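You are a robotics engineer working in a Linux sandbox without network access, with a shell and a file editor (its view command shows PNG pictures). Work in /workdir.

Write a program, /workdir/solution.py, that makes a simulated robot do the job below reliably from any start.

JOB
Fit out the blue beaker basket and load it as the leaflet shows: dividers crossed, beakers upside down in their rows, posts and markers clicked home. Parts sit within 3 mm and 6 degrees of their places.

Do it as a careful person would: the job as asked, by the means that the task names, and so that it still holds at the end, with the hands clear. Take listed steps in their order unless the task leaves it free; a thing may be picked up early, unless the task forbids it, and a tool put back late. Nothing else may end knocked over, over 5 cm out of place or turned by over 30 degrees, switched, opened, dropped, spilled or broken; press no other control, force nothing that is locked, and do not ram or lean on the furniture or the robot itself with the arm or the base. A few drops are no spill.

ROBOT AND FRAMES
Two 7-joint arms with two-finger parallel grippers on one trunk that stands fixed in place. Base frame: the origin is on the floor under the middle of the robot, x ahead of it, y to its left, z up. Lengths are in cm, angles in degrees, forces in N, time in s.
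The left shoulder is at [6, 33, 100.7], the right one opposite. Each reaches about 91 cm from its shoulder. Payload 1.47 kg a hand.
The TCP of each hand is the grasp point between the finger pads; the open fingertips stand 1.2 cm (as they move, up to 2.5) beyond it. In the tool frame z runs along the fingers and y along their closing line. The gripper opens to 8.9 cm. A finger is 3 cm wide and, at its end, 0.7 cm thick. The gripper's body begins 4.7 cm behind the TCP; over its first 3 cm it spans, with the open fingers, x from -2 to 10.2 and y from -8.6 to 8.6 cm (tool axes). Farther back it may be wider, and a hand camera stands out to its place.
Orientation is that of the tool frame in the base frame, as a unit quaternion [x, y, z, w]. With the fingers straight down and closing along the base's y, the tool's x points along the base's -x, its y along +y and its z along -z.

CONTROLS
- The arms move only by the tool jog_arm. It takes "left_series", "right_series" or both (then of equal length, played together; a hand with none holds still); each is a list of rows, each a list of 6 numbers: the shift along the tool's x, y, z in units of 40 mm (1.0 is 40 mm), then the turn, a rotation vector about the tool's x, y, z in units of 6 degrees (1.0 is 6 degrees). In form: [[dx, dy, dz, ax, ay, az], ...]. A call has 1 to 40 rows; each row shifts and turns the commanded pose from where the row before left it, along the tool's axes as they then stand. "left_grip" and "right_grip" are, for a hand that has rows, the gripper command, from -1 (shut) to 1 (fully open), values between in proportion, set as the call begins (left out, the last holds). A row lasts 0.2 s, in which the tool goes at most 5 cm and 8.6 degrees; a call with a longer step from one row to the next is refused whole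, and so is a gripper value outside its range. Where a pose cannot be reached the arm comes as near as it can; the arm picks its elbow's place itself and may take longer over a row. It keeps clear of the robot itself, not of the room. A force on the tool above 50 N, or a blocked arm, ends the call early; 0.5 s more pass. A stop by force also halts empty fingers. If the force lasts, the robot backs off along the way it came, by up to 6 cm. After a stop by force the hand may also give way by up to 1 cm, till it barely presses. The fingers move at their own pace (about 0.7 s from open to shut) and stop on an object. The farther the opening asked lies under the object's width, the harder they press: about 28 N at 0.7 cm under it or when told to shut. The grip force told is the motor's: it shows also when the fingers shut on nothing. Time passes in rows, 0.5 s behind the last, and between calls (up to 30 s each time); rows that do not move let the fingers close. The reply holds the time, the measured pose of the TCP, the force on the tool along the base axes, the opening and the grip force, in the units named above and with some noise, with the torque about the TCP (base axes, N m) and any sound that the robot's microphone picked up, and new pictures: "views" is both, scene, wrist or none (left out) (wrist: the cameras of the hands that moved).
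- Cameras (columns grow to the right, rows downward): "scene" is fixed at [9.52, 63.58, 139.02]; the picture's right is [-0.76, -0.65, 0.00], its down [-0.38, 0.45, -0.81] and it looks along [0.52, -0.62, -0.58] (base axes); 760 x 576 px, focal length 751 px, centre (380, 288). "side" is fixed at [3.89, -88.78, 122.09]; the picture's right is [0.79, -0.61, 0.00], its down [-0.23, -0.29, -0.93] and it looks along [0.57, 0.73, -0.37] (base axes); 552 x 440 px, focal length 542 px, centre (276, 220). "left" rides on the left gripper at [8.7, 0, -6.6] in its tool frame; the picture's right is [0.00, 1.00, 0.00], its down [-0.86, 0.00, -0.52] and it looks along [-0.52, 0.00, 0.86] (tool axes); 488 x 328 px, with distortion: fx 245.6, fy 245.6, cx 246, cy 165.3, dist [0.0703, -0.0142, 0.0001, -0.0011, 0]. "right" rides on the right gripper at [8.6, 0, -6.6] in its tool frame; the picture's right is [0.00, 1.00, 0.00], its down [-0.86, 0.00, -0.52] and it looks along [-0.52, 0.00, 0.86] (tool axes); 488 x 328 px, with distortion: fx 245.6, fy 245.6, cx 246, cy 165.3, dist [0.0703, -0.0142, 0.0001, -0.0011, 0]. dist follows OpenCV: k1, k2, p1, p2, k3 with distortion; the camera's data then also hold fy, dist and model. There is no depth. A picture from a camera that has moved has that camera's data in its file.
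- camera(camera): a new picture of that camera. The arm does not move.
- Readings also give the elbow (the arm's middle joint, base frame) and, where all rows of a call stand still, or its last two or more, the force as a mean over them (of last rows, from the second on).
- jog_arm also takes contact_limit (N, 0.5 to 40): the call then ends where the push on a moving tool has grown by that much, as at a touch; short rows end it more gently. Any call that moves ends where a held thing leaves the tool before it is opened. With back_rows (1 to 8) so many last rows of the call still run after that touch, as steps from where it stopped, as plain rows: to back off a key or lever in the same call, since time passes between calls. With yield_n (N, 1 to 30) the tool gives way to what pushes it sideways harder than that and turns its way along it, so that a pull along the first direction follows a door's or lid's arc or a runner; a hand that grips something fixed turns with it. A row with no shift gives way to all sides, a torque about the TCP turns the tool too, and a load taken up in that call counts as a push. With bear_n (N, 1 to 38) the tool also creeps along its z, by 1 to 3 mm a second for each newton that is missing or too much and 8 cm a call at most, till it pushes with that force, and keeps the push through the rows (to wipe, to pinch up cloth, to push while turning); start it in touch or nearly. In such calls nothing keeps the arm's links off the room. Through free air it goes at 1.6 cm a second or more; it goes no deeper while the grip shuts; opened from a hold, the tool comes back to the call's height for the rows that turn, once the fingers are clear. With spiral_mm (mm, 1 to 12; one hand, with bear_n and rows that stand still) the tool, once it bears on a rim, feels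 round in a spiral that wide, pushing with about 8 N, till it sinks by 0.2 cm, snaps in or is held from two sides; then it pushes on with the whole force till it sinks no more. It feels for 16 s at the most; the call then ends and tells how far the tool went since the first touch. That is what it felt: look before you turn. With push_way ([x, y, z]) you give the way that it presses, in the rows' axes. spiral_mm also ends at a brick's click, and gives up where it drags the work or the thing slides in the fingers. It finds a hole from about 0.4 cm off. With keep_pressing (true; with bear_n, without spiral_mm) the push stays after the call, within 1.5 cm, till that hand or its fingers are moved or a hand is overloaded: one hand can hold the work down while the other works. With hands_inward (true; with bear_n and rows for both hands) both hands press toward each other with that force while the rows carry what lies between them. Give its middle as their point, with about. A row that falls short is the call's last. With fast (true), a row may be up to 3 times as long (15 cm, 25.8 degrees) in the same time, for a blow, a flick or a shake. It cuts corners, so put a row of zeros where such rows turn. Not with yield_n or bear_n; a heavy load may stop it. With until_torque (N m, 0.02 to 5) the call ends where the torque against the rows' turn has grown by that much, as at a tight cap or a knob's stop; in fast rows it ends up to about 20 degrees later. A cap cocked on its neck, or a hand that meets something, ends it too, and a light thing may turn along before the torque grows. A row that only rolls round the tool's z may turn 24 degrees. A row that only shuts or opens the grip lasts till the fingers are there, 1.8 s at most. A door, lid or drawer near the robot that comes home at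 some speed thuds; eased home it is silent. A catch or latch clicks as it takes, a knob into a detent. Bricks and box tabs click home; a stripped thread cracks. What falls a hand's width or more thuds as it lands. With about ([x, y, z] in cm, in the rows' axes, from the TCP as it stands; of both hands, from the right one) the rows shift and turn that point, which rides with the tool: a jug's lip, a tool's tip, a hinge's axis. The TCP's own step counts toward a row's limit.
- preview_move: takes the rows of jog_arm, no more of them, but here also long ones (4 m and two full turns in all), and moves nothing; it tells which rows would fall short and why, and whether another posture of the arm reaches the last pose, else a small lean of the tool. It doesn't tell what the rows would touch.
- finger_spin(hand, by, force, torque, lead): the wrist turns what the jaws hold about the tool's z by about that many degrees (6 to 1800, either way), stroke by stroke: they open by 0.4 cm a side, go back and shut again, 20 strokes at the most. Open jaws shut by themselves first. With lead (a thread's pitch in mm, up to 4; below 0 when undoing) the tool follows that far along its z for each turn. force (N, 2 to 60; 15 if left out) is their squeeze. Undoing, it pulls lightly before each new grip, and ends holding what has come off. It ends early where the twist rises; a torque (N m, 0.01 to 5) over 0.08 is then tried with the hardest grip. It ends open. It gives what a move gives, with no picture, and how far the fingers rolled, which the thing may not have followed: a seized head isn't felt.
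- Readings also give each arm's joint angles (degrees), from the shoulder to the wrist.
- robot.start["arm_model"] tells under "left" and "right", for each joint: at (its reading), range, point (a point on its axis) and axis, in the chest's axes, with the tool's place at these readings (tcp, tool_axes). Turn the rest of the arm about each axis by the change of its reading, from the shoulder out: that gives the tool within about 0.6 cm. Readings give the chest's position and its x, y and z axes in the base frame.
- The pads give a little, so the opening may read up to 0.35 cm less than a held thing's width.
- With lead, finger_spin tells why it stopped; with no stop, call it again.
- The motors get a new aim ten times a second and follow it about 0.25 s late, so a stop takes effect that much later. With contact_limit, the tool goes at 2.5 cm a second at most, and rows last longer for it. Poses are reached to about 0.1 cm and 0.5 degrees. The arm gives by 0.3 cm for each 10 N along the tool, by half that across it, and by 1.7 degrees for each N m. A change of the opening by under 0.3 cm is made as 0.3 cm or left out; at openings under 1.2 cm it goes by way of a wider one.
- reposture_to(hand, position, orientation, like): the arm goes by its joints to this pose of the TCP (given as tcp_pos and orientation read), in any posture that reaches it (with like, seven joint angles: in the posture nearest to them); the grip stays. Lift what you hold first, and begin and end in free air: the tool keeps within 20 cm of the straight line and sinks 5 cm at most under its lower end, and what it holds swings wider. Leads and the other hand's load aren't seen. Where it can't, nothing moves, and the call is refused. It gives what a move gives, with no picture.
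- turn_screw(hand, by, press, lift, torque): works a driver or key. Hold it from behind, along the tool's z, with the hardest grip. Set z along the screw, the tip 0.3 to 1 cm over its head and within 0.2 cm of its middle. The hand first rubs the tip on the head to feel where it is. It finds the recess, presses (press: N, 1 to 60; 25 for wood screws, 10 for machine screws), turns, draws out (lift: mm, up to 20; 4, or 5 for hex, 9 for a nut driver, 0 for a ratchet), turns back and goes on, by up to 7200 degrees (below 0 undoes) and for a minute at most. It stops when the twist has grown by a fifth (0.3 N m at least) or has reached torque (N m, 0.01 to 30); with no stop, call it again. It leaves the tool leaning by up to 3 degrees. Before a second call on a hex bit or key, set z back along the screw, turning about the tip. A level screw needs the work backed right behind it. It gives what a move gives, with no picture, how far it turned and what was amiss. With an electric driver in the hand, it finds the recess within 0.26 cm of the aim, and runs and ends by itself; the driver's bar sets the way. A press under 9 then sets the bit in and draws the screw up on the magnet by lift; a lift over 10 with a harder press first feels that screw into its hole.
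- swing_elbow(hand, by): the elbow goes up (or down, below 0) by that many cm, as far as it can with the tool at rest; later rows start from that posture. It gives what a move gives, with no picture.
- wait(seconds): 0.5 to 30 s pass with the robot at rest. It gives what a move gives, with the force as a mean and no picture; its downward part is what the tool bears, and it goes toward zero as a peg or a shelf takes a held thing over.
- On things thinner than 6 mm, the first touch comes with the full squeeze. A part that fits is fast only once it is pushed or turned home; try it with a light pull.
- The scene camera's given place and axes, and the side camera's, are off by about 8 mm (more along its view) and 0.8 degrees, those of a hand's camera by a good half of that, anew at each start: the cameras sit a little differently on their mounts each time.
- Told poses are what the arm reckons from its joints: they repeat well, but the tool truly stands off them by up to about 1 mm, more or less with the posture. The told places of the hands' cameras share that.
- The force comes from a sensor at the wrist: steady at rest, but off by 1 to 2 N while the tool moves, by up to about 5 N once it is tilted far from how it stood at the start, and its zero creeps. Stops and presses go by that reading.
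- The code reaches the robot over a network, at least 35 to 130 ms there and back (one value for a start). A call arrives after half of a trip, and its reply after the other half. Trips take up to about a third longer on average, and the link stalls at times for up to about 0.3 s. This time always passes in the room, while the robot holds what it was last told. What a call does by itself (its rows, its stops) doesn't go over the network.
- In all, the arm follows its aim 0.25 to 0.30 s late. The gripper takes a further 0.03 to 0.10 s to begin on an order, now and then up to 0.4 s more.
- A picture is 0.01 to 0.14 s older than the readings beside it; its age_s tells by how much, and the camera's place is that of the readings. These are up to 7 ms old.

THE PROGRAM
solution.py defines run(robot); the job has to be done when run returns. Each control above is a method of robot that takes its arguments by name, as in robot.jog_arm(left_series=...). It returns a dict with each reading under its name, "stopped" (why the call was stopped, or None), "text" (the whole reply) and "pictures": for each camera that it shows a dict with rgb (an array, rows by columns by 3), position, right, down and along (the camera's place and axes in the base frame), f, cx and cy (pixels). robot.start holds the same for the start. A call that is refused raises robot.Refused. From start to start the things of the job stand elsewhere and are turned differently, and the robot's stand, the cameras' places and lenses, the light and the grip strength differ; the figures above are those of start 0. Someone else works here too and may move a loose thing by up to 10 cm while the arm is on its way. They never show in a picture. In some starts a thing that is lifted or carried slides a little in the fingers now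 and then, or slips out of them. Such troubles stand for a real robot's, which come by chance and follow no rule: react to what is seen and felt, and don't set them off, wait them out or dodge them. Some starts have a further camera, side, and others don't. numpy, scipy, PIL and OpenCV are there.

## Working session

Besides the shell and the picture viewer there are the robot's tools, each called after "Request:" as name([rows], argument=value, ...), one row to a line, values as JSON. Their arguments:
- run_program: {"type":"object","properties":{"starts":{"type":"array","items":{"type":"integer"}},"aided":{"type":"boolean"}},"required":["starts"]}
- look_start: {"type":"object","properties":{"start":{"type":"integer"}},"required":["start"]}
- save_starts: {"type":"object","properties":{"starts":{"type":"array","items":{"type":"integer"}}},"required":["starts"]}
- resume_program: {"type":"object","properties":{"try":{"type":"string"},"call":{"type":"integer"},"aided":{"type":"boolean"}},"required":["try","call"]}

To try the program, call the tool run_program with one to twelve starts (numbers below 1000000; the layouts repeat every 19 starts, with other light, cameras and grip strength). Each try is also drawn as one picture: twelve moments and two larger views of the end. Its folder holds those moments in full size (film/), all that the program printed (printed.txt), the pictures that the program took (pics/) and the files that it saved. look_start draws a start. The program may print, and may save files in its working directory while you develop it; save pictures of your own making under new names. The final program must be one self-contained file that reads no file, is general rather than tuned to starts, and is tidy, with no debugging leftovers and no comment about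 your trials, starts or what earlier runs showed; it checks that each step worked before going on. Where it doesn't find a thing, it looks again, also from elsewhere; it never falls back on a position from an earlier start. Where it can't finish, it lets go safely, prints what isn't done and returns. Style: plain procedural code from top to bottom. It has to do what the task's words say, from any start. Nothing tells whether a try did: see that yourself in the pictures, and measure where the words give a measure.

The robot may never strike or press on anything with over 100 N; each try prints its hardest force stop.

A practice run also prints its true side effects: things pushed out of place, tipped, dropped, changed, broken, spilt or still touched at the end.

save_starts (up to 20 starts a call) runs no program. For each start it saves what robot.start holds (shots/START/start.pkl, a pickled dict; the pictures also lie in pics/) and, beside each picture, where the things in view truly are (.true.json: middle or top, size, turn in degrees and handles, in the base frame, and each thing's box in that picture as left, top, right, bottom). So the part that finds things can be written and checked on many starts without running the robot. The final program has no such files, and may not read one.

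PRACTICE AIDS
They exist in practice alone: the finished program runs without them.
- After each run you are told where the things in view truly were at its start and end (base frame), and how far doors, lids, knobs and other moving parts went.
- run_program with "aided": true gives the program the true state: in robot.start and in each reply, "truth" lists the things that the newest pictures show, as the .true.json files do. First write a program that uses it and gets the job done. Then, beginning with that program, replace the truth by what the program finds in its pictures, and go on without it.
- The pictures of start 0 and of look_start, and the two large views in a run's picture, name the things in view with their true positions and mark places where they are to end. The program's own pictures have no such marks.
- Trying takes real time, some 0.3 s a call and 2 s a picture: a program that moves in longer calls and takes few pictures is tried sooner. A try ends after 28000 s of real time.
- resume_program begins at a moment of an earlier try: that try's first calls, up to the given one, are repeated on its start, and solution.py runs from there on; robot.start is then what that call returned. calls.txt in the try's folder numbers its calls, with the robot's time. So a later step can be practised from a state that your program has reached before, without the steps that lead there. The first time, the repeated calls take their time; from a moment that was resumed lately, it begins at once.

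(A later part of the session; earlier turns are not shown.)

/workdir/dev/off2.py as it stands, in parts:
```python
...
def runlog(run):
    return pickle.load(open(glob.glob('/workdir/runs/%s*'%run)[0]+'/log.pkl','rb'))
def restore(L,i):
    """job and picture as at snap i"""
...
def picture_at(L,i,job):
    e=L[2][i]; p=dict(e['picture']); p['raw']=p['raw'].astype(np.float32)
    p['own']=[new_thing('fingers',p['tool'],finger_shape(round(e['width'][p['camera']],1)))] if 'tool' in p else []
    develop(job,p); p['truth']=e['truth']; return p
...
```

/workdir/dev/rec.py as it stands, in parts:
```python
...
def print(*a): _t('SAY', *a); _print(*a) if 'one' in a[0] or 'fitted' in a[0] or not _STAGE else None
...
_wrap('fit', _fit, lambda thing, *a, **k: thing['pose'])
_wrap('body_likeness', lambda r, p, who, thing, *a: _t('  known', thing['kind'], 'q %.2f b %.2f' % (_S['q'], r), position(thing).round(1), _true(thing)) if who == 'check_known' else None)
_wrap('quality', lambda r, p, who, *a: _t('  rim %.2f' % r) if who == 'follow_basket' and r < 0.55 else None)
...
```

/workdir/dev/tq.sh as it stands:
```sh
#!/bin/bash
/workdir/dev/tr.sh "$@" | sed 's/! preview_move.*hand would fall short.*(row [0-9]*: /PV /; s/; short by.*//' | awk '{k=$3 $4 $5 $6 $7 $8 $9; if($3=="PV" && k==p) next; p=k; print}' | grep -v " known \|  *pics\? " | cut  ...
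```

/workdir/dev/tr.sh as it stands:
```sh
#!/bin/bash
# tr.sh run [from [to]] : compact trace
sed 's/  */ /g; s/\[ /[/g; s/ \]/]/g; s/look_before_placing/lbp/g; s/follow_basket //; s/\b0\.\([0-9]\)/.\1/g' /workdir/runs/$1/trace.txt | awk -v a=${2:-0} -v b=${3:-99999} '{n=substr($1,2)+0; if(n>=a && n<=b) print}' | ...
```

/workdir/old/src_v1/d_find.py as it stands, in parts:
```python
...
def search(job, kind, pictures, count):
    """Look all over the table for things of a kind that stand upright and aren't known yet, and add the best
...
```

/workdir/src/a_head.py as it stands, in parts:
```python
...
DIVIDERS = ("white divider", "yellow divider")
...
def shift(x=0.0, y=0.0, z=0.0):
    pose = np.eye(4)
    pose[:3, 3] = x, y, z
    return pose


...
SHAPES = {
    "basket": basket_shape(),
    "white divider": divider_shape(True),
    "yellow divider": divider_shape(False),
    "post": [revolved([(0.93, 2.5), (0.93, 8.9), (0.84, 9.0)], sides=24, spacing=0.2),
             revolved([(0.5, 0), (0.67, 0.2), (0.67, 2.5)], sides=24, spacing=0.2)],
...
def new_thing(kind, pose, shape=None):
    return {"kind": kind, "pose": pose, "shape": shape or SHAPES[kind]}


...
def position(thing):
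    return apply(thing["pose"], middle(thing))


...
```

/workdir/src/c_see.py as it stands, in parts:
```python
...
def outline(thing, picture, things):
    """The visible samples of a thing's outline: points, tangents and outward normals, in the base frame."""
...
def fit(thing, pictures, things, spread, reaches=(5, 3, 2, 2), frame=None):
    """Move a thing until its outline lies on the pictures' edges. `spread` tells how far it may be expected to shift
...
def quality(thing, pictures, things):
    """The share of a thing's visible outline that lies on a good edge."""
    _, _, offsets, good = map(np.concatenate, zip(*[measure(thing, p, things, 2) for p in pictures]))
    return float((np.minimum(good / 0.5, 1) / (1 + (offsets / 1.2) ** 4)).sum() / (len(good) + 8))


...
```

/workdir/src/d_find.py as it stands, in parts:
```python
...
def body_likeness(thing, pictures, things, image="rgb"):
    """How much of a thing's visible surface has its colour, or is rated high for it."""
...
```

```bash
cd /workdir && for s in 100 101 102 103; do echo == $s; grep -E "STAGED WEAK|press_home|TROUBLE|SEAT.*|overhang" runs/019_start$s/trace.txt | awk '/STAGED/{f=1} f' | cut -c1-130 | head -40; done
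```

```text
== 100
[374 580s] STAGED WEAK 1.7504902693219297 1.85 2.1
[378 588s]  SEAT False off [ 0.01 -0.01 -0.93] F [-0.1 -0.1  4.4] []
[382 592s]   pic 52 right press_home
[382 592s]   fit press_home post q 0.74 [-0.01  0.02  0.24  0.    0.   -0.  ] 
[385 599s]   glide press_home r 30 STOP err [0.33 0.08 2.37] F [-1.7 -0.2  2. ] w 0.0
[386 601s]  TROUBLE press_home True
[403 625s] STAGED WEAK 1.6273409803343162 1.88 9.3
[409 635s]  SEAT False off [ 0.14 -0.07 -0.96] F [-1.2 -0.1 10.9] []
[413 640s]   pic 55 left press_home
[413 640s]   fit press_home post q 0.84 [0.05 0.01 0.18 0.   0.   0.  ] 
[416 647s]   glide press_home l 30 STOP err [ 0.41 -0.04  2.36] F [-0.8  0.   2.3] w 0.0
[417 648s]  TROUBLE press_home True
[431 671s] STAGED WEAK 1.6185607981072092 1.88 10.3
[438 683s]  SEAT False off [ 0.01 -0.26 -1.31] F [ 0.2  1.  11.4] []
[442 687s]   pic 58 left press_home
[442 687s]   fit press_home post q 0.86 [ 0.02  0.    0.23  0.    0.   -0.  ] T [0.01 0.08 0.15] tilt 0/0
[445 695s]   glide press_home l 30 STOP err [ 0.17 -0.17  2.33] F [-0.8  0.8  1.8] w 0.0
[446 696s]  TROUBLE press_home True
[459 715s] STAGED WEAK 1.7163581916063915 1.88 5.3
[464 724s]  SEAT False off [ 0.06 -0.07 -1.04] F [-0.3  0.2  8.6] []
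[468 728s]   pic 61 left press_home
[468 728s]   fit press_home post q 0.89 [-0.01  0.03  0.22  0.    0.    0.  ] T [0.04 0.01 0.13] tilt 0/0
[471 734s]   glide press_home l 30 STOP err [ 0.09 -0.08  2.32] F [-0.2  0.3  1.9] w 0.0
[472 736s]  TROUBLE press_home True
[486 756s]   overhang 0.00
[487 758s] STAGED WEAK 1.8284891126716796 1.85 0.0
[488 762s]  SEAT False off [ 0.18 -0.04  1.19] F [-1.1  1.5  1.1] []
[491 763s]   overhang 0.45
[491 763s]  TROUBLE put askew in the fingers
[571 920s]   overhang 0.00
[572 922s] STAGED WEAK 1.8123468870794146 2.01 6.4
[580 936s]  SEAT False off [ 0.21  0.03 -0.66] F [-2.5  5.7 28.6] []
[584 940s]   pic 79 left press_home
[584 940s]   fit press_home orange marker q 0.90 [-0.09 -0.02  0.33  0.    0.   -0.  ] 
[587 947s]   glide press_home l 30 STOP err [ 0.35 -0.36  2.27] F [-0.6  2.   2. ] w 0.0
[588 948s]  TROUBLE press_home True
[603 973s]   overhang 0.00
[608 983s]  SEAT True off [ 0.02 -0.01  0.1 ] F [-5.1  6.1 18.4] ['snap']
== 101
[355 538s] STAGED WEAK 1.6745960777517725 1.89 8.2
[361 548s]  SEAT False off [ 0.1  -0.12 -0.99] F [-0.4 -0.3 10. ] []
[365 552s]   pic 52 left press_home
[365 552s]   fit press_home post q 0.84 [0.01 0.09 0.19 0.   0.   0.  ] T [-0.01 -0.04  0.09] tilt 0/0
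[368 560s]   glide press_home l 30  err [ 0.17 -0.03  2.43] F [-6.8  4.9 26.6] w 0.0
[369 561s]  TROUBLE press_home True
[384 583s] STAGED WEAK 1.6467361798333053 1.89 7.7
[390 595s]  SEAT False off [ 0.16 -0.09 -1.11] F [-0.4  0.1 11.1] []
[394 598s]   pic 55 left press_home
[394 598s]   fit press_home post q 0.86 [0.05 0.08 0.2  0.   0.   0.  ] 
[397 605s]   glide press_home l 30 STOP err [0.09 0.01 2.33] F [-0.6  0.2  3.3] w 0.0
[398 607s]  TROUBLE press_home True
[413 627s] STAGED WEAK 1.6311627668153292 1.89 7.9
[414 630s]  SEAT False off [ 0.03 -0.23  2.3 ] F [0.2 0.  0.1] []
[423 642s]  SEAT False off [ 0.01 -0.11 -1.31] F [-0.2  0.6  9.9] []
[427 645s]   pic 59 left press_home
[427 645s]   fit press_home post q 0.88 [ 0.03 -0.    0.28  0.    0.   -0.  ] 
[430 653s]   glide press_home l 30 STOP err [ 0.06 -0.04  2.25] F [-0.3  0.6  1.6] w 0.0
[431 654s]  TROUBLE press_home True
[436 661s]  TROUBLE take not where it was seen
[480 746s] STAGED WEAK 1.66857526137983 1.89 7.4
[486 757s]  SEAT False off [ 0.11  0.19 -1.33] F [-0.3 -0.4  9. ] []
[490 760s]   pic 70 right press_home
[490 760s]   fit press_home post q 0.87 [ 0.02  0.01  0.25  0.    0.   -0.  ] T [-0.01 -0.06  0.14] tilt 0/0
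[493 768s]   glide press_home r 30 STOP err [0.13 0.49 2.38] F [-0.2 -0.9  1.9] w 0.0
[494 770s]  TROUBLE press_home True
[506 792s]   overhang 0.00
[512 803s]  SEAT True off [ 0.06 -0.03 -0.15] F [-3.9 -4.4 22.7] ['snap']
[529 824s]   overhang 0.00
[530 826s] STAGED WEAK 1.7686516726595671 1.95 6.8
[538 840s]  SEAT False off [ 0.06 -0.   -0.94] F [-0.3 -0.7  2.2] []
[544 848s]  TROUBLE put basket not found
[631 1035s]  TROUBLE set_down laid down
[702 1173s]   overhang 0.00
[704 1178s]  SEAT True off [0.26 0.05 0.1 ] F [-0.8  1.2 13.6] ['snap']
[727 1210s]  SEAT True off [-0.07 -0.02  0.05] F [ 0.2 -0.2  0.7] ['snap']
[744 1230s]  SEAT True off [ 0.   -0.07  0.06] F [ 0.1 -0.3  0.4] ['snap']
[763 1254s]  SEAT True off [0.02 0.07 0.07] F [ 0.1 -0.2  0.3] ['snap']
[787 1293s]  SEAT True off [-0.05  0.03  0.1 ] F [-0.5  0.1  0.8] ['snap']
[805 1315s]  SEAT True off [-0.02 -0.06  0.12] F [-0.1 -0.3  1.2] ['snap']
== 102
[440 716s] STAGED WEAK 1.7840755753757545 1.77 0.0
[444 724s]  SEAT False off [ 0.04  0.07 -1.  ] F [ 0.1 -1.3  2.1] []
[451 734s]  SEAT False off [ 0.06  0.07 -1.01] F [ 0.3 -1.2  1. ] []
[461 750s]  SEAT False off [-0.    0.03 -0.98] F [ 0.2 -0.8  0.5] []
[471 762s]  SEAT False off [ 0.04  0.12 -0.91] F [ 0.5 -1.8  0.9] []
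[482 776s]  SEAT False off [ 0.01 -0.2  -1.06] F [ 0.7 -0.7 -0.2] []
[492 787s]  SEAT False off [ 0.02 -0.08 -1.09] F [ 0.1 -1.1  0.1] []
[492 787s]  TROUBLE put not seated
[547 897s] STAGED WEAK 1.6417941611182778 1.88 7.0
[553 908s]  SEAT False off [ 0.11 -0.23 -1.16] F [ 0.2 -0.8  7.3] []
[557 912s]   pic 88 left press_home
[557 912s]   fit press_home post q 0.80 [ 0.    0.02  0.18  0.    0.   -0.  ] T [-0.04  0.07  0.04] tilt 0/0
[560 919s]   glide press_home l 30  err [ 0.05 -0.11  2.51] F [-8.7  2.3 25.4] w 0.0
[561 921s]  TROUBLE press_home True
[576 942s] STAGED WEAK 1.6061657034547538 1.88 9.2
[582 952s]  SEAT False off [-0.05 -0.05 -1.1 ] F [ 0.  -0.5  9.3] []
[586 956s]   pic 91 left press_home
[586 956s]   fit press_home post q 0.85 [-0.13  0.01  0.2   0.    0.   -0.  ] 
[589 964s]   glide press_home l 30 STOP err [0.35 0.02 2.45] F [-1.1 -0.2  2.9] w 0.0
[590 965s]  TROUBLE press_home True
[604 985s] STAGED WEAK 1.6181977835746204 1.88 9.0
[605 988s]  SEAT False off [ 0.13 -0.01  2.15] F [-0.1 -0.3 -0.5] []
[614 1000s]  SEAT False off [-0.07 -0.16 -1.1 ] F [-0.4  0.1  9.4] []
[618 1004s]   pic 95 left press_home
[618 1004s]   fit press_home post q 0.88 [-0.02  0.01  0.21  0.    0.   -0.  ] 
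[621 1011s]   glide press_home l 30 STOP err [ 0.2  -0.18  2.36] F [-0.4 -0.3  0.7] w 0.0
[622 1013s]  TROUBLE press_home True
[635 1032s] STAGED WEAK 1.7987435836983807 1.88 2.2
[639 1040s]  SEAT False off [ 0.02  0.03 -1.08] F [-0.3 -0.4  1.5] []
[654 1061s]  SEAT False off [ 0.19 -0.17 -1.14] F [ 0.1  0.6 -0.1] []
[664 1074s]  SEAT False off [ 0.2   0.18 -1.21] F [0.4 0.6 0.2] []
[674 1086s]  SEAT False off [-0.1   0.17 -1.07] F [0.1 0.5 0. ] []
[684 1098s]  SEAT False off [-0.08  0.15 -1.03] F [0.3 0.9 0.1] []
[684 1098s]  TROUBLE put not seated
[751 1243s] STAGED WEAK 1.6281728745111979 1.88 7.4
[752 1246s]  SEAT False off [ 0.34 -0.1   2.24] F [ 0.2 -1.4  1. ] []
[760 1258s]  SEAT False off [ 0.08 -0.14 -0.93] F [-2.3  0.4 13.6] []
[764 1261s]   pic 120 left press_home
[764 1261s]   fit press_home post q 0.87 [ 0.01 -0.04  0.21  0.    0.   -0.  ] T [ 0.04 -0.02  0.08] tilt 0/0
[767 1268s]   glide press_home l 30 STOP err [ 0.2  -0.13  2.55] F [-0.1 -1.2  2.5] w 0.0
== 103
[371 561s] STAGED WEAK 1.743445412910623 1.76 0.0
[375 569s]  SEAT False off [-0.06  0.03 -0.99] F [-0.7  0.   2.5] []
[384 581s]  SEAT False off [ 0.05  0.01 -1.02] F [-0.4 -0.1 -0.4] []
[396 603s]  SEAT False off [ 0.03 -0.02 -0.99] F [-0.6 -0.2 -0.2] []
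[409 618s]  SEAT False off [ 0.1  -0.01 -1.22] F [ 0.8 -0.8  2.9] []
[421 631s]  SEAT False off [-0.07  0.04 -1.21] F [-0.4 -0.1 -0.5] []
[433 644s]  SEAT False off [ 0.02  0.02 -1.2 ] F [-0.5 -0.3 -0.2] []
[433 644s]  TROUBLE put not seated
[518 828s] STAGED WEAK 1.7536323319877638 1.76 0.0
[522 836s]  SEAT False off [-0.02 -0.06 -1.05] F [0.4 0.3 2.4] []
[527 841s]  TROUBLE put askew in the fingers
[583 955s] STAGED WEAK 1.7549619865832182 1.87 2.5
[584 956s]  SEAT False off [ 0.01 -0.44  4.34] F [-0.4 -0.2 -1.5] []
[595 971s]  SEAT False off [ 0.02  0.15 -1.03] F [-0.2 -0.6  3.5] ['thud']
[598 975s]  TROUBLE put stopped in row 3 (left hand): the held thing left the tool; the commanded pose is now the measured one
[946 1705s]  SEAT True off [ 0.08 -0.02  0.08] F [ 0.7 -0.3 -0.7] ['thud']
[964 1730s]  SEAT True off [-0.02 -0.05  0.11] F [ 0.4 -0.4 -0.3] ['thud']
[985 1763s]  SEAT True off [0.07 0.02 0.05] F [-0.5  0.2 -0.3] ['thud']
```

```bash
cd /workdir && dev/tq.sh 019_start101 513 730 | head -120
```

```text
[515 807s] done put None
[515 807s] WORK green marker 1
[515 807s] TAKE green marker right tilt 9->10 yaw -170->-180 w 2.0 cost 1.7(.5) from [35.4 8.3 75.2] to [39.1 7.9 77.]
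[522 815s] fit take green marker q .80 [.1 .03 0. 0. 0. 0.] 
[524 821s] grip r 1.95 28.0
[529 824s] fit basket q .62 [-.04 -.04 0. 0. 0. -.01] T [-.04 -.01 -.01] tilt 0/0
[529 824s] fit measure_in_hand green marker q .61 [0. 0. .03 .01 .01 -.01] 
[529 824s] overhang .00
[530 826s] STAGED WEAK 1.7686516726595671 1.95 6.8
[531 830s] glide lead r 10 err [.01 .06 .2] F [-.3 -.2 .5] w 1.95
[532 832s] glide click_home r err [.05 .06 .36] F [-.3 -.9 2.6] w 1.95
[533 833s] glide click_home r err [.05 .04 .33] F [-.5 -2.9 9.2] w 1.95
[534 835s] glide click_home r err [.02 .1 .25] F [-.1 0. 7.2] w 1.95
[535 836s] glide click_home r err [0. .12 .4] F [-.5 -.5 9.] w 1.95
[536 838s] glide click_home r err [.03 .15 .83] F [-2.7 -3.4 16.4] w 1.95
[537 839s] glide click_home r err [.12 .27 1.27] F [-4.2 -5.6 24.8] w 1.95
[538 840s] ! jog_arm {'stopped': 'the force on the tool passed its limit at 50 N (the readings are from after the stop)'}
[538 840s] glide click_home r STOP err [.27 .41 1.54] F [-.3 -.7 2.2] w 2.21
[538 840s] SEAT False off [.06 -0. -.94] F [-.3 -.7 2.2] []
[541 842s] fit basket q .11 [-.13 .55 0. 0. 0. .73] T [.04 .34 -2.51] tilt 10/0
[541 842s] rim .14
[544 848s] fit basket q .25 [-.09 -.01 0. 0. 0. .48] T [.17 -.22 -2.51] tilt 10/0
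[544 848s] rim .28
[544 848s] fit find_basket_again basket q .08 [-.04 -.04 0. 0. 0. -.12] T [.22 -.23 -2.51] tilt 10/0
[544 848s] fit find_basket_again basket q .06 [-.05 .05 0. 0. 0. -.09] T [-2.54 -.65 -2.51] tilt 10/0
[544 848s] fit find_basket_again basket q .08 [-.08 .34 0. 0. 0. .96] T [-3.31 -1.4 -2.51] tilt 10/0
[544 848s] fit find_basket_again basket q .06 [-.16 .01 0. 0. 0. .03] T [1.11 -.19 -2.51] tilt 10/0
[544 848s] fit find_basket_again basket q .08 [-.09 -.11 0. 0. 0. -1.27] T [-1.57 -1.09 -2.51] tilt 10/0
[544 848s] fit find_basket_again basket q .06 [.03 .02 0. 0. 0. .12] T [-.95 -.17 -2.51] tilt 10/0
[544 848s] fit basket q .22 [.01 -.16 0. 0. 0. -.04] T [-1.57 -1.24 -2.51] tilt 10/0
[544 848s] rim .27
[544 848s] TROUBLE put basket not found
[544 848s] SAY green marker: basket not found
[547 854s] ! jog_arm {'heard': 'thud'}
[549 857s] glide lead r 3 STOP err [-.03 -.02 2.48] F [-.9 -.4 1.1] w 1.95
[551 859s] FORGET recover green marker [35.4 8.3 77.1]
[566 891s] glide <genexpr> l err [-.41 -.03 .07] F [.4 -.2 .2] w 3.2
[570 895s] fit basket q .22 [.42 -.06 0. 0. 0. .27] T [-.06 -1.34 -.01] tilt 0/0
[570 895s] rim .26
[570 895s] fit find_basket_again basket q .21 [-.11 .02 0. 0. 0. .31] T [-.08 -.02 -.01] tilt 0/0
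[570 895s] fit find_basket_again basket q .12 [-.15 -.19 0. 0. 0. -1.63] T [1.38 .01 -.01] tilt 0/0
[570 895s] fit find_basket_again basket q .13 [.38 .01 0. 0. 0. .34] T [-.59 -.03 -.01] tilt 0/0
[570 895s] fit find_basket_again basket q .09 [-.16 -.2 0. 0. 0. -1.42] T [.37 .49 -.01] tilt 0/0
[570 895s] fit find_basket_again basket q .13 [-.11 -.03 0. 0. 0. .38] T [-2.08 -.06 -.01] tilt 0/0
[570 895s] fit find_basket_again basket q .11 [-.48 -.17 0. 0. 0. -1.73] T [2.04 .03 -.01] tilt 0/0
[570 895s] fit basket q .52 [-0. 0. 0. 0. 0. 0.] T [-.09 -.01 -.01] tilt 0/0
[587 935s] FORGET check_known steel beaker [43.6 -6.8 78.3]
[587 935s] upright steel beaker 1 [42.9 -7.8 74.4]
[587 935s] .75 [31.2 7.4 75.2] [0. -0. -1.] 
[587 935s] .74 [31.2 7.4 75.2] [.01 -.01 -1.] 
[587 935s] .74 [31.2 7.4 75.2] [.01 -.01 -1.] 
[610 983s] .81 [31.2 7.4 75.3] [.02 0. 1.] 
[610 983s] .80 [31.2 7.4 75.3] [.02 .01 1.] 
[610 983s] .80 [31.2 7.4 75.3] [.02 0. 1.] 
[610 983s] fit settle green marker q .87 [.02 .01 -.11 0. 0. .09] 
[610 983s] settled [31.27 7.46 75.23] [0. 0. -1.] 
[610 983s] WORK green marker 2
[610 983s] TAKE green marker right tilt 59->30 yaw 40->-30 w 2.0 cost 5.2(.9) from [31.3 7.5 75.2] to [43.1 -20.2 75.]
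[620 1011s] fit take green marker q .82 [-.1 -.07 -.02 .08 -.05 .01] 
[622 1017s] grip r 1.95 27.9
[628 1028s] fit measure_in_hand green marker q .76 [-.01 0. -.2 0. .2 -0.] 
[629 1032s] glide lead r 3 STOP err [.23 -.08 1.14] F [0. -.1 .7] w 1.95
[631 1035s] TROUBLE set_down laid down
[631 1035s] SAY green marker: laid down
[631 1035s] FORGET recover green marker [42.4 -19.7 75.1]
[647 1060s] fit basket q .56 [.02 -.01 0. 0. 0. -.06] T [-.07 -.03 -.01] tilt 0/0
[647 1060s] fit basket q .56 [0. -0. 0. 0. 0. -0.] T [-.07 -.03 -.01] tilt 0/0
[661 1087s] .80 [42.4 -19.8 75.] [.79 -.43 .44] 
[661 1087s] .79 [42.3 -19.7 75.1] [-.78 .44 -.44] 
[661 1087s] .77 [42.3 -19.7 75.] [-.71 .48 .52] 
[684 1135s] .92 [42.4 -19.7 75.] [-.87 .5 .03] 
[684 1135s] .91 [42.4 -19.7 75.] [-.87 .5 .03] 
[684 1135s] .88 [42.4 -19.7 75.] [.85 -.53 .08] 
[684 1135s] fit settle green marker q .93 [-0. .01 .01 0. 0. .25] 
[684 1135s] settled [42.35 -19.68 75.05] [-.87 .5 0.] 
[684 1135s] WORK green marker 3
[684 1135s] TAKE green marker left tilt 31->60 yaw 150->11 w 2.0 cost 6.7(.5) from [42.4 -19.7 75.1] to [37.5 8. 77.]
[693 1157s] fit take green marker q .87 [-0. .03 -.02 .25 .46 .17] 
[694 1161s] glide take l 4 STOP err [-.08 -.13 .47] F [0. 0. .6] w 3.2
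[695 1163s] grip l 2.0 27.8
[702 1173s] fit basket q .89 [-.04 -0. 0. 0. 0. .01] T [-.11 -.03 -.01] tilt 0/0
[702 1173s] fit measure_in_hand green marker q .64 [.19 -.01 .05 -.01 -.23 -.02] 
[702 1173s] overhang .00
[703 1177s] glide lead l 10 err [.22 .07 -.07] F [.2 -.1 .8] w 2.0
[704 1178s] ! jog_arm {'heard': 'snap'}
[704 1178s] glide click_home l err [.23 .06 .22] F [-.8 1.2 13.6] w 2.0
[704 1178s] SEAT True off [.26 .05 .1] F [-.8 1.2 13.6] ['snap']
[707 1182s] done put None
[707 1182s] WORK red beaker 2
[707 1182s] TAKE red beaker left tilt 0->0 yaw 42->41 w 5.0 cost .1(.0) from [60.3 -6.5 79.2] to [59.8 -6.6 74.5]
[714 1190s] fit take red beaker q .80 [.09 .1 0. 0. 0. 0.] T [.1 .03 -.06] tilt 180/180
[716 1196s] grip l 5.04 27.9
[721 1199s] fit basket q .67 [.06 .03 0. 0. 0. .09] T [-.04 -0. -.01] tilt 0/0
[721 1199s] fit measure_in_hand red beaker q .91 [-.03 -.01 .05 -.28 .54 .02] T [.06 .03 -.02] tilt 180/179
[722 1203s] glide lead l 4 err [.17 .06 -.29] F [.2 -.1 -.2] w 5.04
[723 1204s] glide lead l 3 STOP err [.07 -.08 .72] F [0. -.2 .7] w 5.04
[724 1206s] glide lead l 4 err [-.02 .1 0.] F [-.2 -.1 -.5] w 5.04
[725 1207s] glide lead l 3 STOP err [.05 .07 .75] F [.1 -.2 .4] w 5.04
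[726 1208s] glide lead l 4 err [-.1 -.01 -.04] F [-.1 -.1 -.2] w 5.04
[727 1210s] glide lead l 3 STOP err [-.03 0. .75] F [.2 -.2 .7] w 5.04
[727 1210s] SEAT True off [-.07 -.02 .05] F [.2 -.2 .7] ['snap']
[730 1212s] fit basket q .69 [0. .04 0. 0. 0. .01] T [-.04 .04 -.01] tilt 0/0
[730 1212s] fit finish red beaker q .81 [0. .01 0. 0. 0. 0.] T [.06 .02 -.06] tilt 180/180
[730 1212s] done put None
[730 1212s] WORK red beaker 2
[730 1212s] TAKE red beaker left tilt 0->0 yaw 51->51 w 5.0 cost .1(.0) from [60.1 1.5 79.2] to [59.7 1.5 74.5]
```

```bash
cd /workdir && dev/tr.sh 019_start103 534 567; cat dev/sn.py; cat dev/u24.py
```

```text
[534 851s] FORGET recover post [65.7 -9.4 81.3]
[551 886s] pics look_again [80, 81, 82, 83]
[551 886s] fit basket q .54 [.02 -.01 0. 0. 0. .08] T [.06 -.04 .08] tilt 0/0
[551 886s] fit basket q .54 [-0. -0. 0. 0. 0. 0.] T [.06 -.04 .08] tilt 0/0
[566 918s] pics look_around [84, 85, 86, 87]
[566 918s] known white beaker q .79 b .86 [52.3 -3.3 78.9] T [-.01 -.05 .05] tilt 180/180
[566 918s] known white beaker q .65 b .78 [52.2 12.7 78.8] T [-.03 -.07 .04] tilt 180/180
[566 918s] known post q .81 b .97 [37.4 40.4 79.1] T [-.06 -.3 .04] tilt 0/0
[566 918s] known post q .53 b .98 [37.3 36.6 79.2] 
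[566 918s] known post q .72 b .99 [37.2 32.3 79.2] 
[566 918s] known orange marker q .78 b .85 [32.8 -4.9 75.2] 
[566 918s] known green marker q .92 b .95 [33.7 8.5 75.2] 
[566 918s] known red beaker q .85 b .95 [60.4 -3.3 79.4] T [.02 .01 .08] tilt 180/180
[566 918s] known red beaker q .79 b .90 [60.2 4.8 79.4] T [-.06 .03 .06] tilt 180/180
[566 918s] known red beaker q .75 b .91 [60.1 12.9 79.3] T [-.06 -0. .05] tilt 180/180
[566 918s] known white beaker q .68 b .79 [52.3 4.5 78.9] T [-.03 -.07 .07] tilt 180/180
[566 918s] known steel beaker q .74 b .86 [44.4 -3.6 78.4] T [.06 .01 .09] tilt 180/180
[566 918s] known steel beaker q .77 b .80 [44.2 4.6 78.4] T [.1 0. .1] tilt 180/180
[566 918s] known steel beaker q .83 b .82 [44.1 12.4 78.4] T [-.02 -.09 .08] tilt 180/180
[566 918s] upright post 1 [37.8 38.5 74.7]
[566 918s] WORK post 3
[566 918s] TAKE post left tilt 30->30 yaw -90->-89 w 1.9 cost 3.4(.5) from [37.2 32.3 79.2] to [65.7 -8.4 76.1]
import sys,pickle,glob,cv2,numpy as np
# sn.py run "[idx]" cols scale
out=[]
for a in sys.argv[3:]:
    run,idx=a.split(':'); d=glob.glob('/workdir/runs/%s*'%run)[0]
    s,l,sn=pickle.load(open(d+'/log.pkl','rb'))
    for i in eval('['+idx+']'):
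        im=cv2.resize(sn[i]['picture']['raw'][::-1,::-1,::-1],(int(488*float(sys.argv[2])),int(328*float(sys.argv[2]))),interpolation=cv2.INTER_CUBIC)
        cv2.putText(im,'%s %d c%d'%(run[9:],i,sn[i]['n']),(4,14),0,.45,(0,255,255),1); out.append(im)
c=int(sys.argv[1])
while len(out)%c: out.append(np.zeros_like(out[0]))
cv2.imwrite('/workdir/v/a.png',np.vstack([np.hstack(out[k:k+c]) for k in range(0,len(out),c)]))
exec(open('dev/off2.py').read())
L=runlog(sys.argv[1]); kind=sys.argv[2]; ims=[]
for i in eval(sys.argv[3]):
    job,p=restore(L,i); job2,_=restore(L,min(i+1,len(L[2])-1))
    t=[t for t in job['things'] if t['kind']==kind]
    t=t[0] if t else new_thing(kind,job['basket']['pose']@shift(-14,7,3))
    S=5; im=cv2.resize(np.clip(255*(np.clip(p['rgb'],0,255)/255)**.6,0,255).astype(np.uint8),None,fx=S,fy=S,interpolation=cv2.INTER_CUBIC)
    P=outline(t,p,[])[0]
    for u,v in (px(p,P)+.5)*S-.5: cv2.circle(im,(int(u),int(v)),1,(255,0,255),-1)
    u,v=((px(p,position(t)[None])[0]+.5)*S).astype(int); im=cv2.copyMakeBorder(im,200,200,200,200,0)[max(v,0):max(v,0)+400,max(u,0):max(u,0)+400]
    im=np.ascontiguousarray(im[::-1,::-1]); cv2.putText(im,str(i),(5,20),0,.7,(255,255,0),2); ims.append(im)
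show(ims,4,rot=False)
```

```bash
cd /workdir && grep -h "upright" runs/01[0-9]_*/trace.txt | awk '$2!~/^(3|4|5|6|7|8|9)[0-9]s/' | grep -E "\]$" | grep -v "^\[[0-9][0-9] " | awk '{print}' | grep -E "upright (post|.*divider)" | head -40; echo; python - <<'EOF'
import re,glob,numpy as np
z=[]
for f in sorted(glob.glob('runs/01[4-8]_*/trace.txt')):
    kind=None; prev=None
    for l in open(f):
        m=re.search(r'TAKE (\w+ ?\w*) (left|right)',l)
        if m: kind=m.group(1)
        m=re.search(r'SEAT (True|False) off \[(.*?)\] F \[(.*?)\]',l)
        if m and ('post' in kind or 'marker' in kind):
            z.append((f,'post' in kind,m.group(1)=='True',float(m.group(2).split()[2]),float(m.group(3).split()[2])))
for post in (True,False):
    a=np.array([r[3] for r in z if r[1]==post and r[2]]); print(post,len(a),np.percentile(a,[0,1,5,25,50,75,95,100]))
    print(sorted([(round(r[3],2),r[4],r[0][5:16]) for r in z if r[1]==post and not r[2] and r[3]<0.8]))
EOF
```

```text
[613 1017s] upright post 1 [39.1 11.9 74.6]
[420 703s] upright post 1 [52.9 38.  74.6]
[469 758s] upright post 1 [50.5 40.6 74.6]
[530 913s] upright post 1 [27.7 21.9 74.6]
[194 280s] upright yellow divider 1 [ 51.  -40.8  74.7]
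[421 684s] upright post 1 [46.4 22.7 74.5]
[469 791s] upright post 1 [46.5 22.6 74.5]
[517 888s] upright post 1 [46.2 22.6 74.6]
[566 985s] upright post 1 [46.1 22.6 74.6]
[830 1509s] upright post 1 [45.2 31.6 74.5]
[890 1619s] upright post 1 [44.3 28.2 74.6]
[924 1690s] upright post 1 [44.2 28.1 74.5]
[981 1794s] upright post 2 [44.4 32.2 74.6]
[144 244s] upright yellow divider 1 [ 56.7 -19.3  74.7]
[465 719s] upright post 1 [37.4 36.2 74.6]
[173 294s] upright yellow divider 1 [ 51.  -31.3  74.6]
[532 868s] upright post 1 [48.9 43.6 74.6]
[566 918s] upright post 1 [37.8 38.5 74.7]
[926 1668s] upright post 1 [64.3 44.7 74.7]

True 143 [-0.24   -0.2132 -0.098   0.02    0.05    0.09    0.158   0.34  ]
[]
False 66 [-0.54   -0.54   -0.225  -0.0175  0.04    0.0975  0.1675  0.23  ]
[(-1.09, 7.8, '018_start49'), (-0.95, 9.4, '018_start49'), (-0.92, 26.0, '018_start49'), (-0.78, 30.4, '014_start9/'), (0.14, 28.8, '014_start9/'), (0.31, 38.9, '014_start9/')]
```

```bash
cd /workdir && cat dev/off2.py; python dev/sn.py 3 1 019_start103:80,81,82,83,84,85,86,87
```

```text
exec(open('dev/off.py').read())
def runlog(run):
    return pickle.load(open(glob.glob('/workdir/runs/%s*'%run)[0]+'/log.pkl','rb'))
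def restore(L,i):
    """job and picture as at snap i"""
    s,l,sn=L; e=sn[i]
    job={'readings':dict(s),'held':{h:None for h in HANDS},'balance':e['balance'],'mount':e['mount'],'heard':'','places':places(),'failed':{h:[] for h in HANDS},'stances':{},'last seen':{},'chance':np.random.default_rng(0)}
    for n,k,r in l[:e['n']]: job['readings'].update(r)
    job['shoulder']={h:np.array(s["chest position"]) + s["arm_model"][h]["point"][1] for h in HANDS}
    job['aim']={h:tool(job,h) for h in HANDS}
    job['things']=[]
    for kind,pose,held,placed,*views in e['things']:
        t=new_thing(kind,pose); job['things'].append(t)
        if views and views[0] is not None: t['fallen']=True
        if kind=='basket': job['basket']=t; job['level']=pose[2,3]; job['centre']=pose[:3,3]
        if kind=='table': job['table']=t
        if placed: min([p for p in job['places'] if p['kind']==kind],key=lambda p:np.linalg.norm(goal_of(job,p)[:3,3]-pose[:3,3]))['thing']=t
        if held:
            h=min(HANDS,key=lambda h:np.linalg.norm(tool(job,h)[:3,3]-pose[:3,3])); job['held'][h]=t; t['in hand']=inverse(tool(job,h))@pose
    return job,picture_at(L,i,job)
def picture_at(L,i,job):
    e=L[2][i]; p=dict(e['picture']); p['raw']=p['raw'].astype(np.float32)
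    p['own']=[new_thing('fingers',p['tool'],finger_shape(round(e['width'][p['camera']],1)))] if 'tool' in p else []
    develop(job,p); p['truth']=e['truth']; return p
def at_call(L,n): return next(i for i,e in enumerate(L[2]) if e['n']>=n)
def stats(t,truth):
    k={'post':'stacking post'}.get(t['kind'],t['kind']); m=apply(t['pose'],(0,0,HEIGHT[t['kind']]/2))
    c=[x for x in truth if x['name']==k]
    if not c: return ''
    x=min(c,key=lambda x:np.linalg.norm(m-x['centre'])); return 'err %s lean %.0f/%s'%(m-x['centre'],lean(t['pose']),x['tilt'])
```

View /workdir/v/a.png

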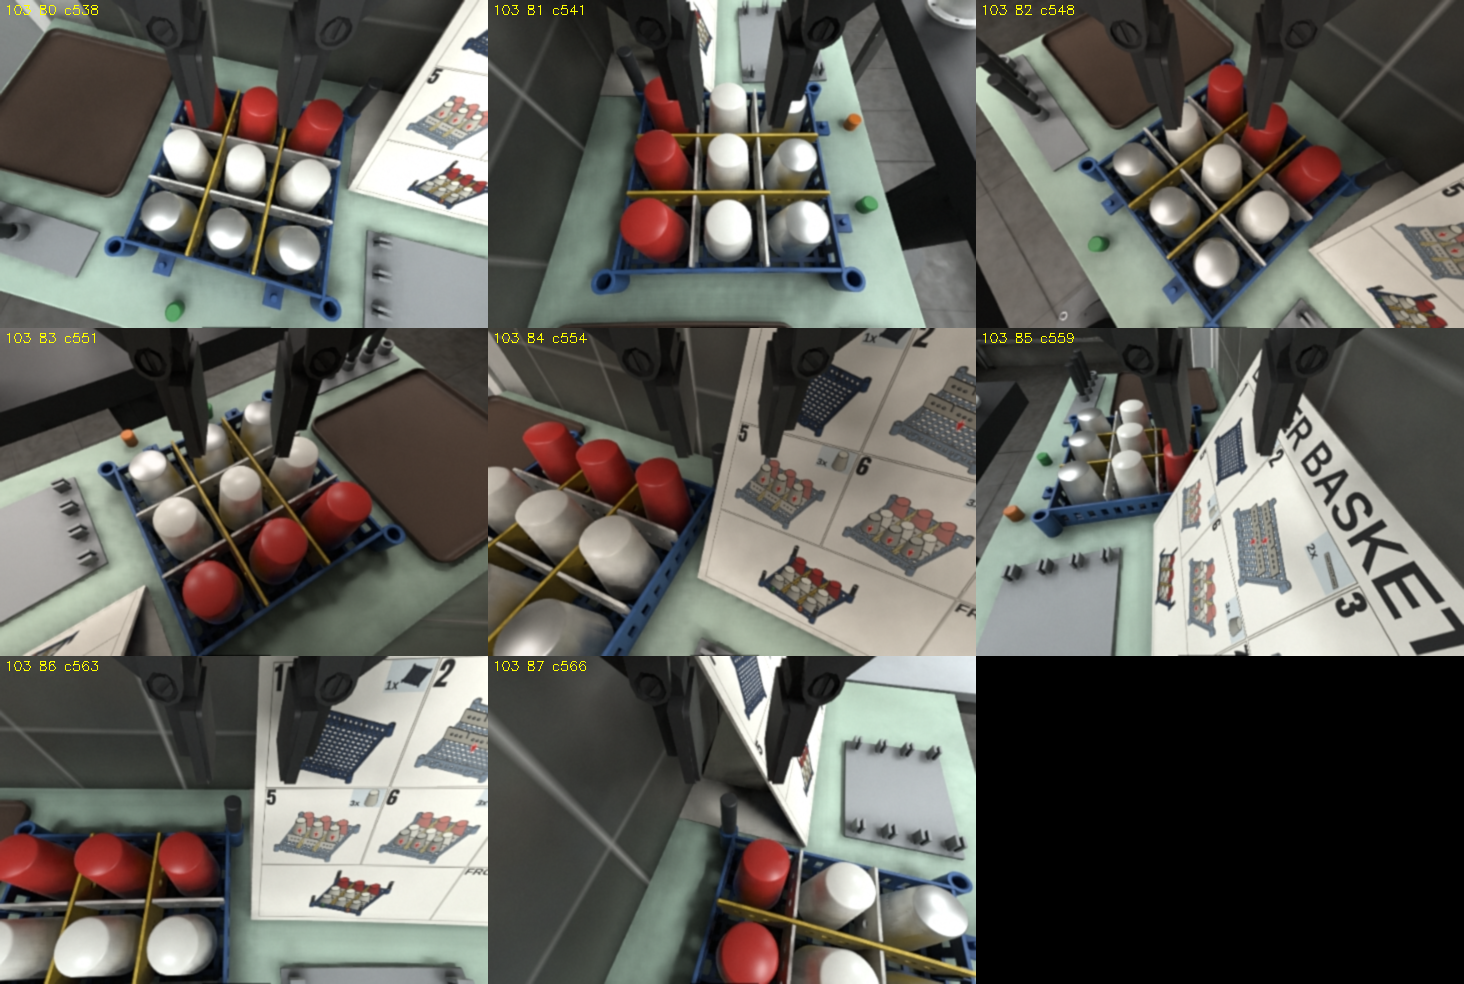

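```bash
cd /workdir && cat > dev/u28.py <<'EOF'
exec(open('dev/off2.py').read())
import re
for f in sorted(glob.glob('runs/01[0-9]_*/trace.txt')):
    lines=open(f).read().split('\n'); L=None; pics=[]
    for k,l in enumerate(lines):
        m=re.search(r'pics (look_again|look_around) (\[.*\])',l)
        if m:
            if m.group(1)=='look_again' and len(eval(m.group(2)))==4: pics=[]; n=0
            n=n+1 if pics else 1
            if n<=2 or m.group(1)=='look_again': pics+=eval(m.group(2))
        m=re.match(r'\[(\d+) \d+s\] upright (.*?) \d (\[.*)',l)
        if m and pics:
            try:
                L=L or runlog(f.split('/')[1]); job,_=restore(L,max(pics))
            except Exception as e: print(f,'ERR',e); continue
            P=[picture_at(L,i,job) for i in pics]
            kind=m.group(2)
            for xyz in re.findall(r'\[(.*?)\]',m.group(3)):
                xyz=np.array(xyz.split(),float)
                if kind in DIVIDERS: continue
                job['things']=[t for t in job['things'] if not (t['kind']==kind and np.linalg.norm(t['pose'][:2,3]-xyz[:2])<0.6)]
                t=new_thing(kind,shift(*xyz),SHAPES[kind][:1])
                q=fit(t,P,job['things'],(.1,.1,.05,0,0,0),(2,2))
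                per=[(len(outline(t,p,job['things'])[0]),quality(t,[p],job['things'])) for p in P]
                T=[x for p in P for x in (p['truth'] or []) if x['name']==kind.replace('post','stacking post')]
                d=min([np.linalg.norm(position(t)[:2]-x['centre'][:2]) for x in T]+[99])
                print(f[5:17],m.group(1),kind,xyz,'q %.2f b %.2f'%(q,body_likeness(t,P,job['things'])),'d %.1f'%d,' '.join('%d:%.2f'%x for x in per if x[0]>5))
EOF
python dev/u28.py 2>&1 | cut -c1-210
```

```text
010_start30/ 308 steel beaker [66.5 23.7 74.4] q 0.78 b 0.99 d 0.2 72:0.84 69:0.76 70:0.57
010_start30/ 422 steel beaker [58.8 10.4 74.5] q 0.49 b 0.76 d 0.1 41:0.17 47:0.25 52:0.22 60:0.54 39:0.63 42:0.78
010_start30/ 1234 white beaker [64.3 20.8 74.4] q 0.39 b 0.29 d 0.0 18:0.41 18:0.20 20:0.30
010_start35/ 418 white beaker [56.1 26.5 74.4] q 0.00 b 0.00 d 2.1 
010_start35/ 613 post [39.1 11.9 74.6] q 0.00 b 0.00 d 13.5 
010_start37/ 306 white beaker [41.8  3.6 74.5] q 0.80 b 0.87 d 0.1 79:0.83 86:0.69 89:0.84 77:0.62
010_start37/ 504 orange marker [23.3 31.3 73.7] q 0.61 b 0.78 d 99.0 29:0.14 60:0.07 74:0.72 74:0.86 74:0.69
011_start30/ 255 white beaker [64.  21.2 74.5] q 0.81 b 0.96 d 0.1 118:0.61 31:0.37 118:0.86 44:0.85 109:0.86 116:0.75 117:0.93 118:0.59
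011_start30/ 420 post [52.9 38.  74.6] q 0.69 b 0.92 d 1.4 51:0.71
011_start30/ 924 green marker [50.2 18.7 74.3] q 0.58 b 0.96 d 99.0 17:0.22 50:0.52 59:0.44 19:0.61 65:0.43 62:0.50 66:0.68 48:0.58
011_start35/ 694 orange marker [35.  -7.1 74. ] q 0.81 b 0.88 d 99.0 74:0.63 74:0.69 74:0.76 40:0.61 74:0.82 74:0.83 74:0.65 74:0.83
011_start40/ 458 orange marker [40.2 31.6 73.9] q 0.58 b 0.93 d 99.0 6:0.00 74:0.44 39:0.37 74:0.48 74:0.56 74:0.75 67:0.54
011_start40/ 491 orange marker [40.  31.7 74. ] q 0.60 b 0.91 d 99.0 55:0.52 75:0.45 74:0.59 74:0.69 74:0.48
011_start41/ 533 orange marker [35.5 11.4 73.8] q 0.82 b 0.89 d 99.0 67:0.76 33:0.77 63:0.70 74:0.85 74:0.75 74:0.80 60:0.51
011_start41/ 565 orange marker [35.5 11.4 73.9] q 0.81 b 0.89 d 99.0 68:0.72 41:0.81 62:0.75 39:0.61 74:0.84 74:0.77 74:0.61 55:0.66
011_start41/ 597 orange marker [35.5 11.4 73.9] q 0.82 b 0.86 d 99.0 45:0.64 33:0.71 68:0.71 60:0.77 74:0.82 74:0.74 74:0.81 68:0.64
011_start41/ 629 orange marker [35.5 11.4 73.8] q 0.80 b 0.84 d 99.0 67:0.82 35:0.80 65:0.76 74:0.83 74:0.85 74:0.74 60:0.24
011_start41/ 673 orange marker [35.5 11.4 73.9] q 0.70 b 0.84 d 99.0 68:0.69 42:0.80 62:0.70 39:0.64 74:0.77 74:0.53 74:0.57 55:0.35
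011_start41/ 705 orange marker [35.5 11.4 73.8] q 0.77 b 0.82 d 99.0 59:0.70 33:0.71 70:0.75 63:0.47 74:0.74 74:0.73 74:0.82 70:0.64
011_start41/ 737 orange marker [35.5 11.4 73.8] q 0.83 b 0.86 d 99.0 67:0.73 35:0.78 66:0.78 74:0.75 74:0.82 74:0.81 60:0.59
011_start41/ 781 orange marker [35.5 11.4 73.9] q 0.75 b 0.78 d 99.0 67:0.75 40:0.74 61:0.69 39:0.50 74:0.85 74:0.75 74:0.72 55:0.23
011_start45/ 182 red beaker [74.1 28.5 74.4] q 0.87 b 0.99 d 0.1 83:0.84 11:0.42 107:0.86 113:0.75 96:0.86
011_start45/ 469 post [50.5 40.6 74.6] q 0.81 b 0.96 d 0.1 88:0.75 63:0.81 90:0.78
011_start47/ 650 green marker [38.8 26.  73.8] q 0.70 b 0.95 d 99.0 25:0.68 74:0.71 23:0.36 30:0.56 74:0.67 74:0.54 37:0.67 48:0.57
011_start47/ 702 green marker [38.9 26.1 73.9] q 0.62 b 0.98 d 99.0 24:0.56 74:0.48 31:0.44 74:0.52 50:0.75 74:0.56
011_start47/ 794 green marker [30.8 18.  73.6] q 0.64 b 0.95 d 99.0 77:0.50 75:0.57 74:0.58 74:0.47 74:0.79 74:0.64
011_start47/ 847 green marker [30.9 18.1 73.7] q 0.61 b 0.92 d 99.0 74:0.47 74:0.55 74:0.59 74:0.50 74:0.57 74:0.55 74:0.68
014_start18/ 530 post [27.7 21.9 74.6] q 0.84 b 0.93 d 8.4 40:0.65 56:0.54 33:0.69 88:0.83 88:0.84 88:0.81 88:0.84
014_start7/t 205 red beaker [68.4 34.7 74.4] q 0.93 b 0.99 d 0.1 57:0.85 32:0.80 52:0.79 84:0.91 82:0.87 82:0.81
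015_start74/ 1072 red beaker [ 73.3 -12.   74.5] q 0.85 b 0.94 d 0.1 15:0.04 87:0.83 84:0.77 92:0.83 74:0.80 74:0.80 84:0.78 94:0.80
015_start74/ 1072 white beaker [ 63.5 -11.6  74.5] q 0.76 b 0.80 d 0.0 61:0.83 47:0.59 73:0.75 93:0.78 65:0.63 70:0.43 81:0.82 82:0.67
015_start75/ 243 white beaker [42.6 17.8 74.1] q 0.77 b 0.89 d 0.1 119:0.73 52:0.79 41:0.10 118:0.91 102:0.84 116:0.88 116:0.44
016_start57/ 421 post [46.4 22.7 74.5] q 0.88 b 0.99 d 8.3 7:0.19 27:0.61 88:0.83 88:0.85 88:0.82 88:0.85
016_start57/ 469 post [46.5 22.6 74.5] q 0.82 b 0.98 d 8.4 14:0.23 51:0.57 88:0.78 88:0.85 88:0.82 88:0.80
016_start57/ 517 post [46.2 22.6 74.6] q 0.84 b 0.98 d 8.4 88:0.82 88:0.86 88:0.89 88:0.60
016_start57/ 566 post [46.1 22.6 74.6] q 0.88 b 0.99 d 8.3 7:0.22 25:0.46 88:0.84 88:0.86 88:0.86 88:0.85
016_start57/ 830 post [45.2 31.6 74.5] q 0.85 b 0.97 d 0.0 85:0.82 53:0.81 53:0.71
016_start57/ 890 post [44.3 28.2 74.6] q 0.65 b 0.95 d 3.6 88:0.65 88:0.36 88:0.84
016_start57/ 924 post [44.2 28.1 74.5] q 0.62 b 0.95 d 3.7 88:0.64 88:0.33 88:0.79
016_start57/ 981 post [44.4 32.2 74.6] q 0.83 b 0.98 d 0.1 88:0.61 88:0.90 59:0.85
016_start67/ 316 white beaker [67.9 47.7 74.4] q 0.88 b 0.98 d 0.0 32:0.25 73:0.86 73:0.75 116:0.90 116:0.93 116:0.84
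016_start87/ 275 white beaker [73.2 37.1 74.4] q 0.88 b 0.98 d 0.1 7:0.05 32:0.79 27:0.32 76:0.89 76:0.90 76:0.86
016_start94/ 233 red beaker [56.6 17.9 74.5] q 0.90 b 0.99 d 0.1 94:0.89 53:0.80 120:0.77 108:0.92 121:0.81 120:0.91 124:0.83
017_start43/ 226 red beaker [69.4 12.6 74.4] q 0.91 b 1.00 d 0.0 92:0.90 63:0.70 124:0.72 93:0.91 122:0.90 110:0.89 110:0.90
018_start21/ 268 white beaker [61.9 42.  74.5] q 0.82 b 0.96 d 0.0 30:0.51 66:0.64 54:0.40 116:0.88 116:0.93 116:0.79
018_start26/ 390 steel beaker [68.5 39.  74.4] q 0.66 b 0.99 d 0.1 58:0.61 90:0.59 106:0.71 110:0.62 113:0.51 111:0.67
018_start29/ 257 white beaker [58.2 30.7 74.4] q 0.81 b 0.96 d 0.1 96:0.89 32:0.59 100:0.83 44:0.84 114:0.54 106:0.92 102:0.59
019_start101 465 post [37.4 36.2 74.6] q 0.92 b 0.98 d 0.0 88:0.86 88:0.90 88:0.86
019_start101 587 steel beaker [42.9 -7.8 74.4] q 0.85 b 0.92 d 0.0 46:0.67 46:0.82 46:0.68 30:0.66 32:0.73 36:0.80 15:0.55
019_start102 323 white beaker [68.4 43.  74.5] q 0.87 b 0.98 d 0.1 23:0.35 87:0.73 79:0.70 116:0.91 116:0.93 116:0.84
019_start102 532 post [48.9 43.6 74.6] q 0.85 b 0.94 d 0.0 88:0.74 88:0.84 88:0.82
019_start103 566 post [37.8 38.5 74.7] q 0.76 b 0.98 d 2.2 42:0.64 46:0.76
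019_start103 926 post [64.3 44.7 74.7] q 0.61 b 0.97 d 27.1 75:0.61
```

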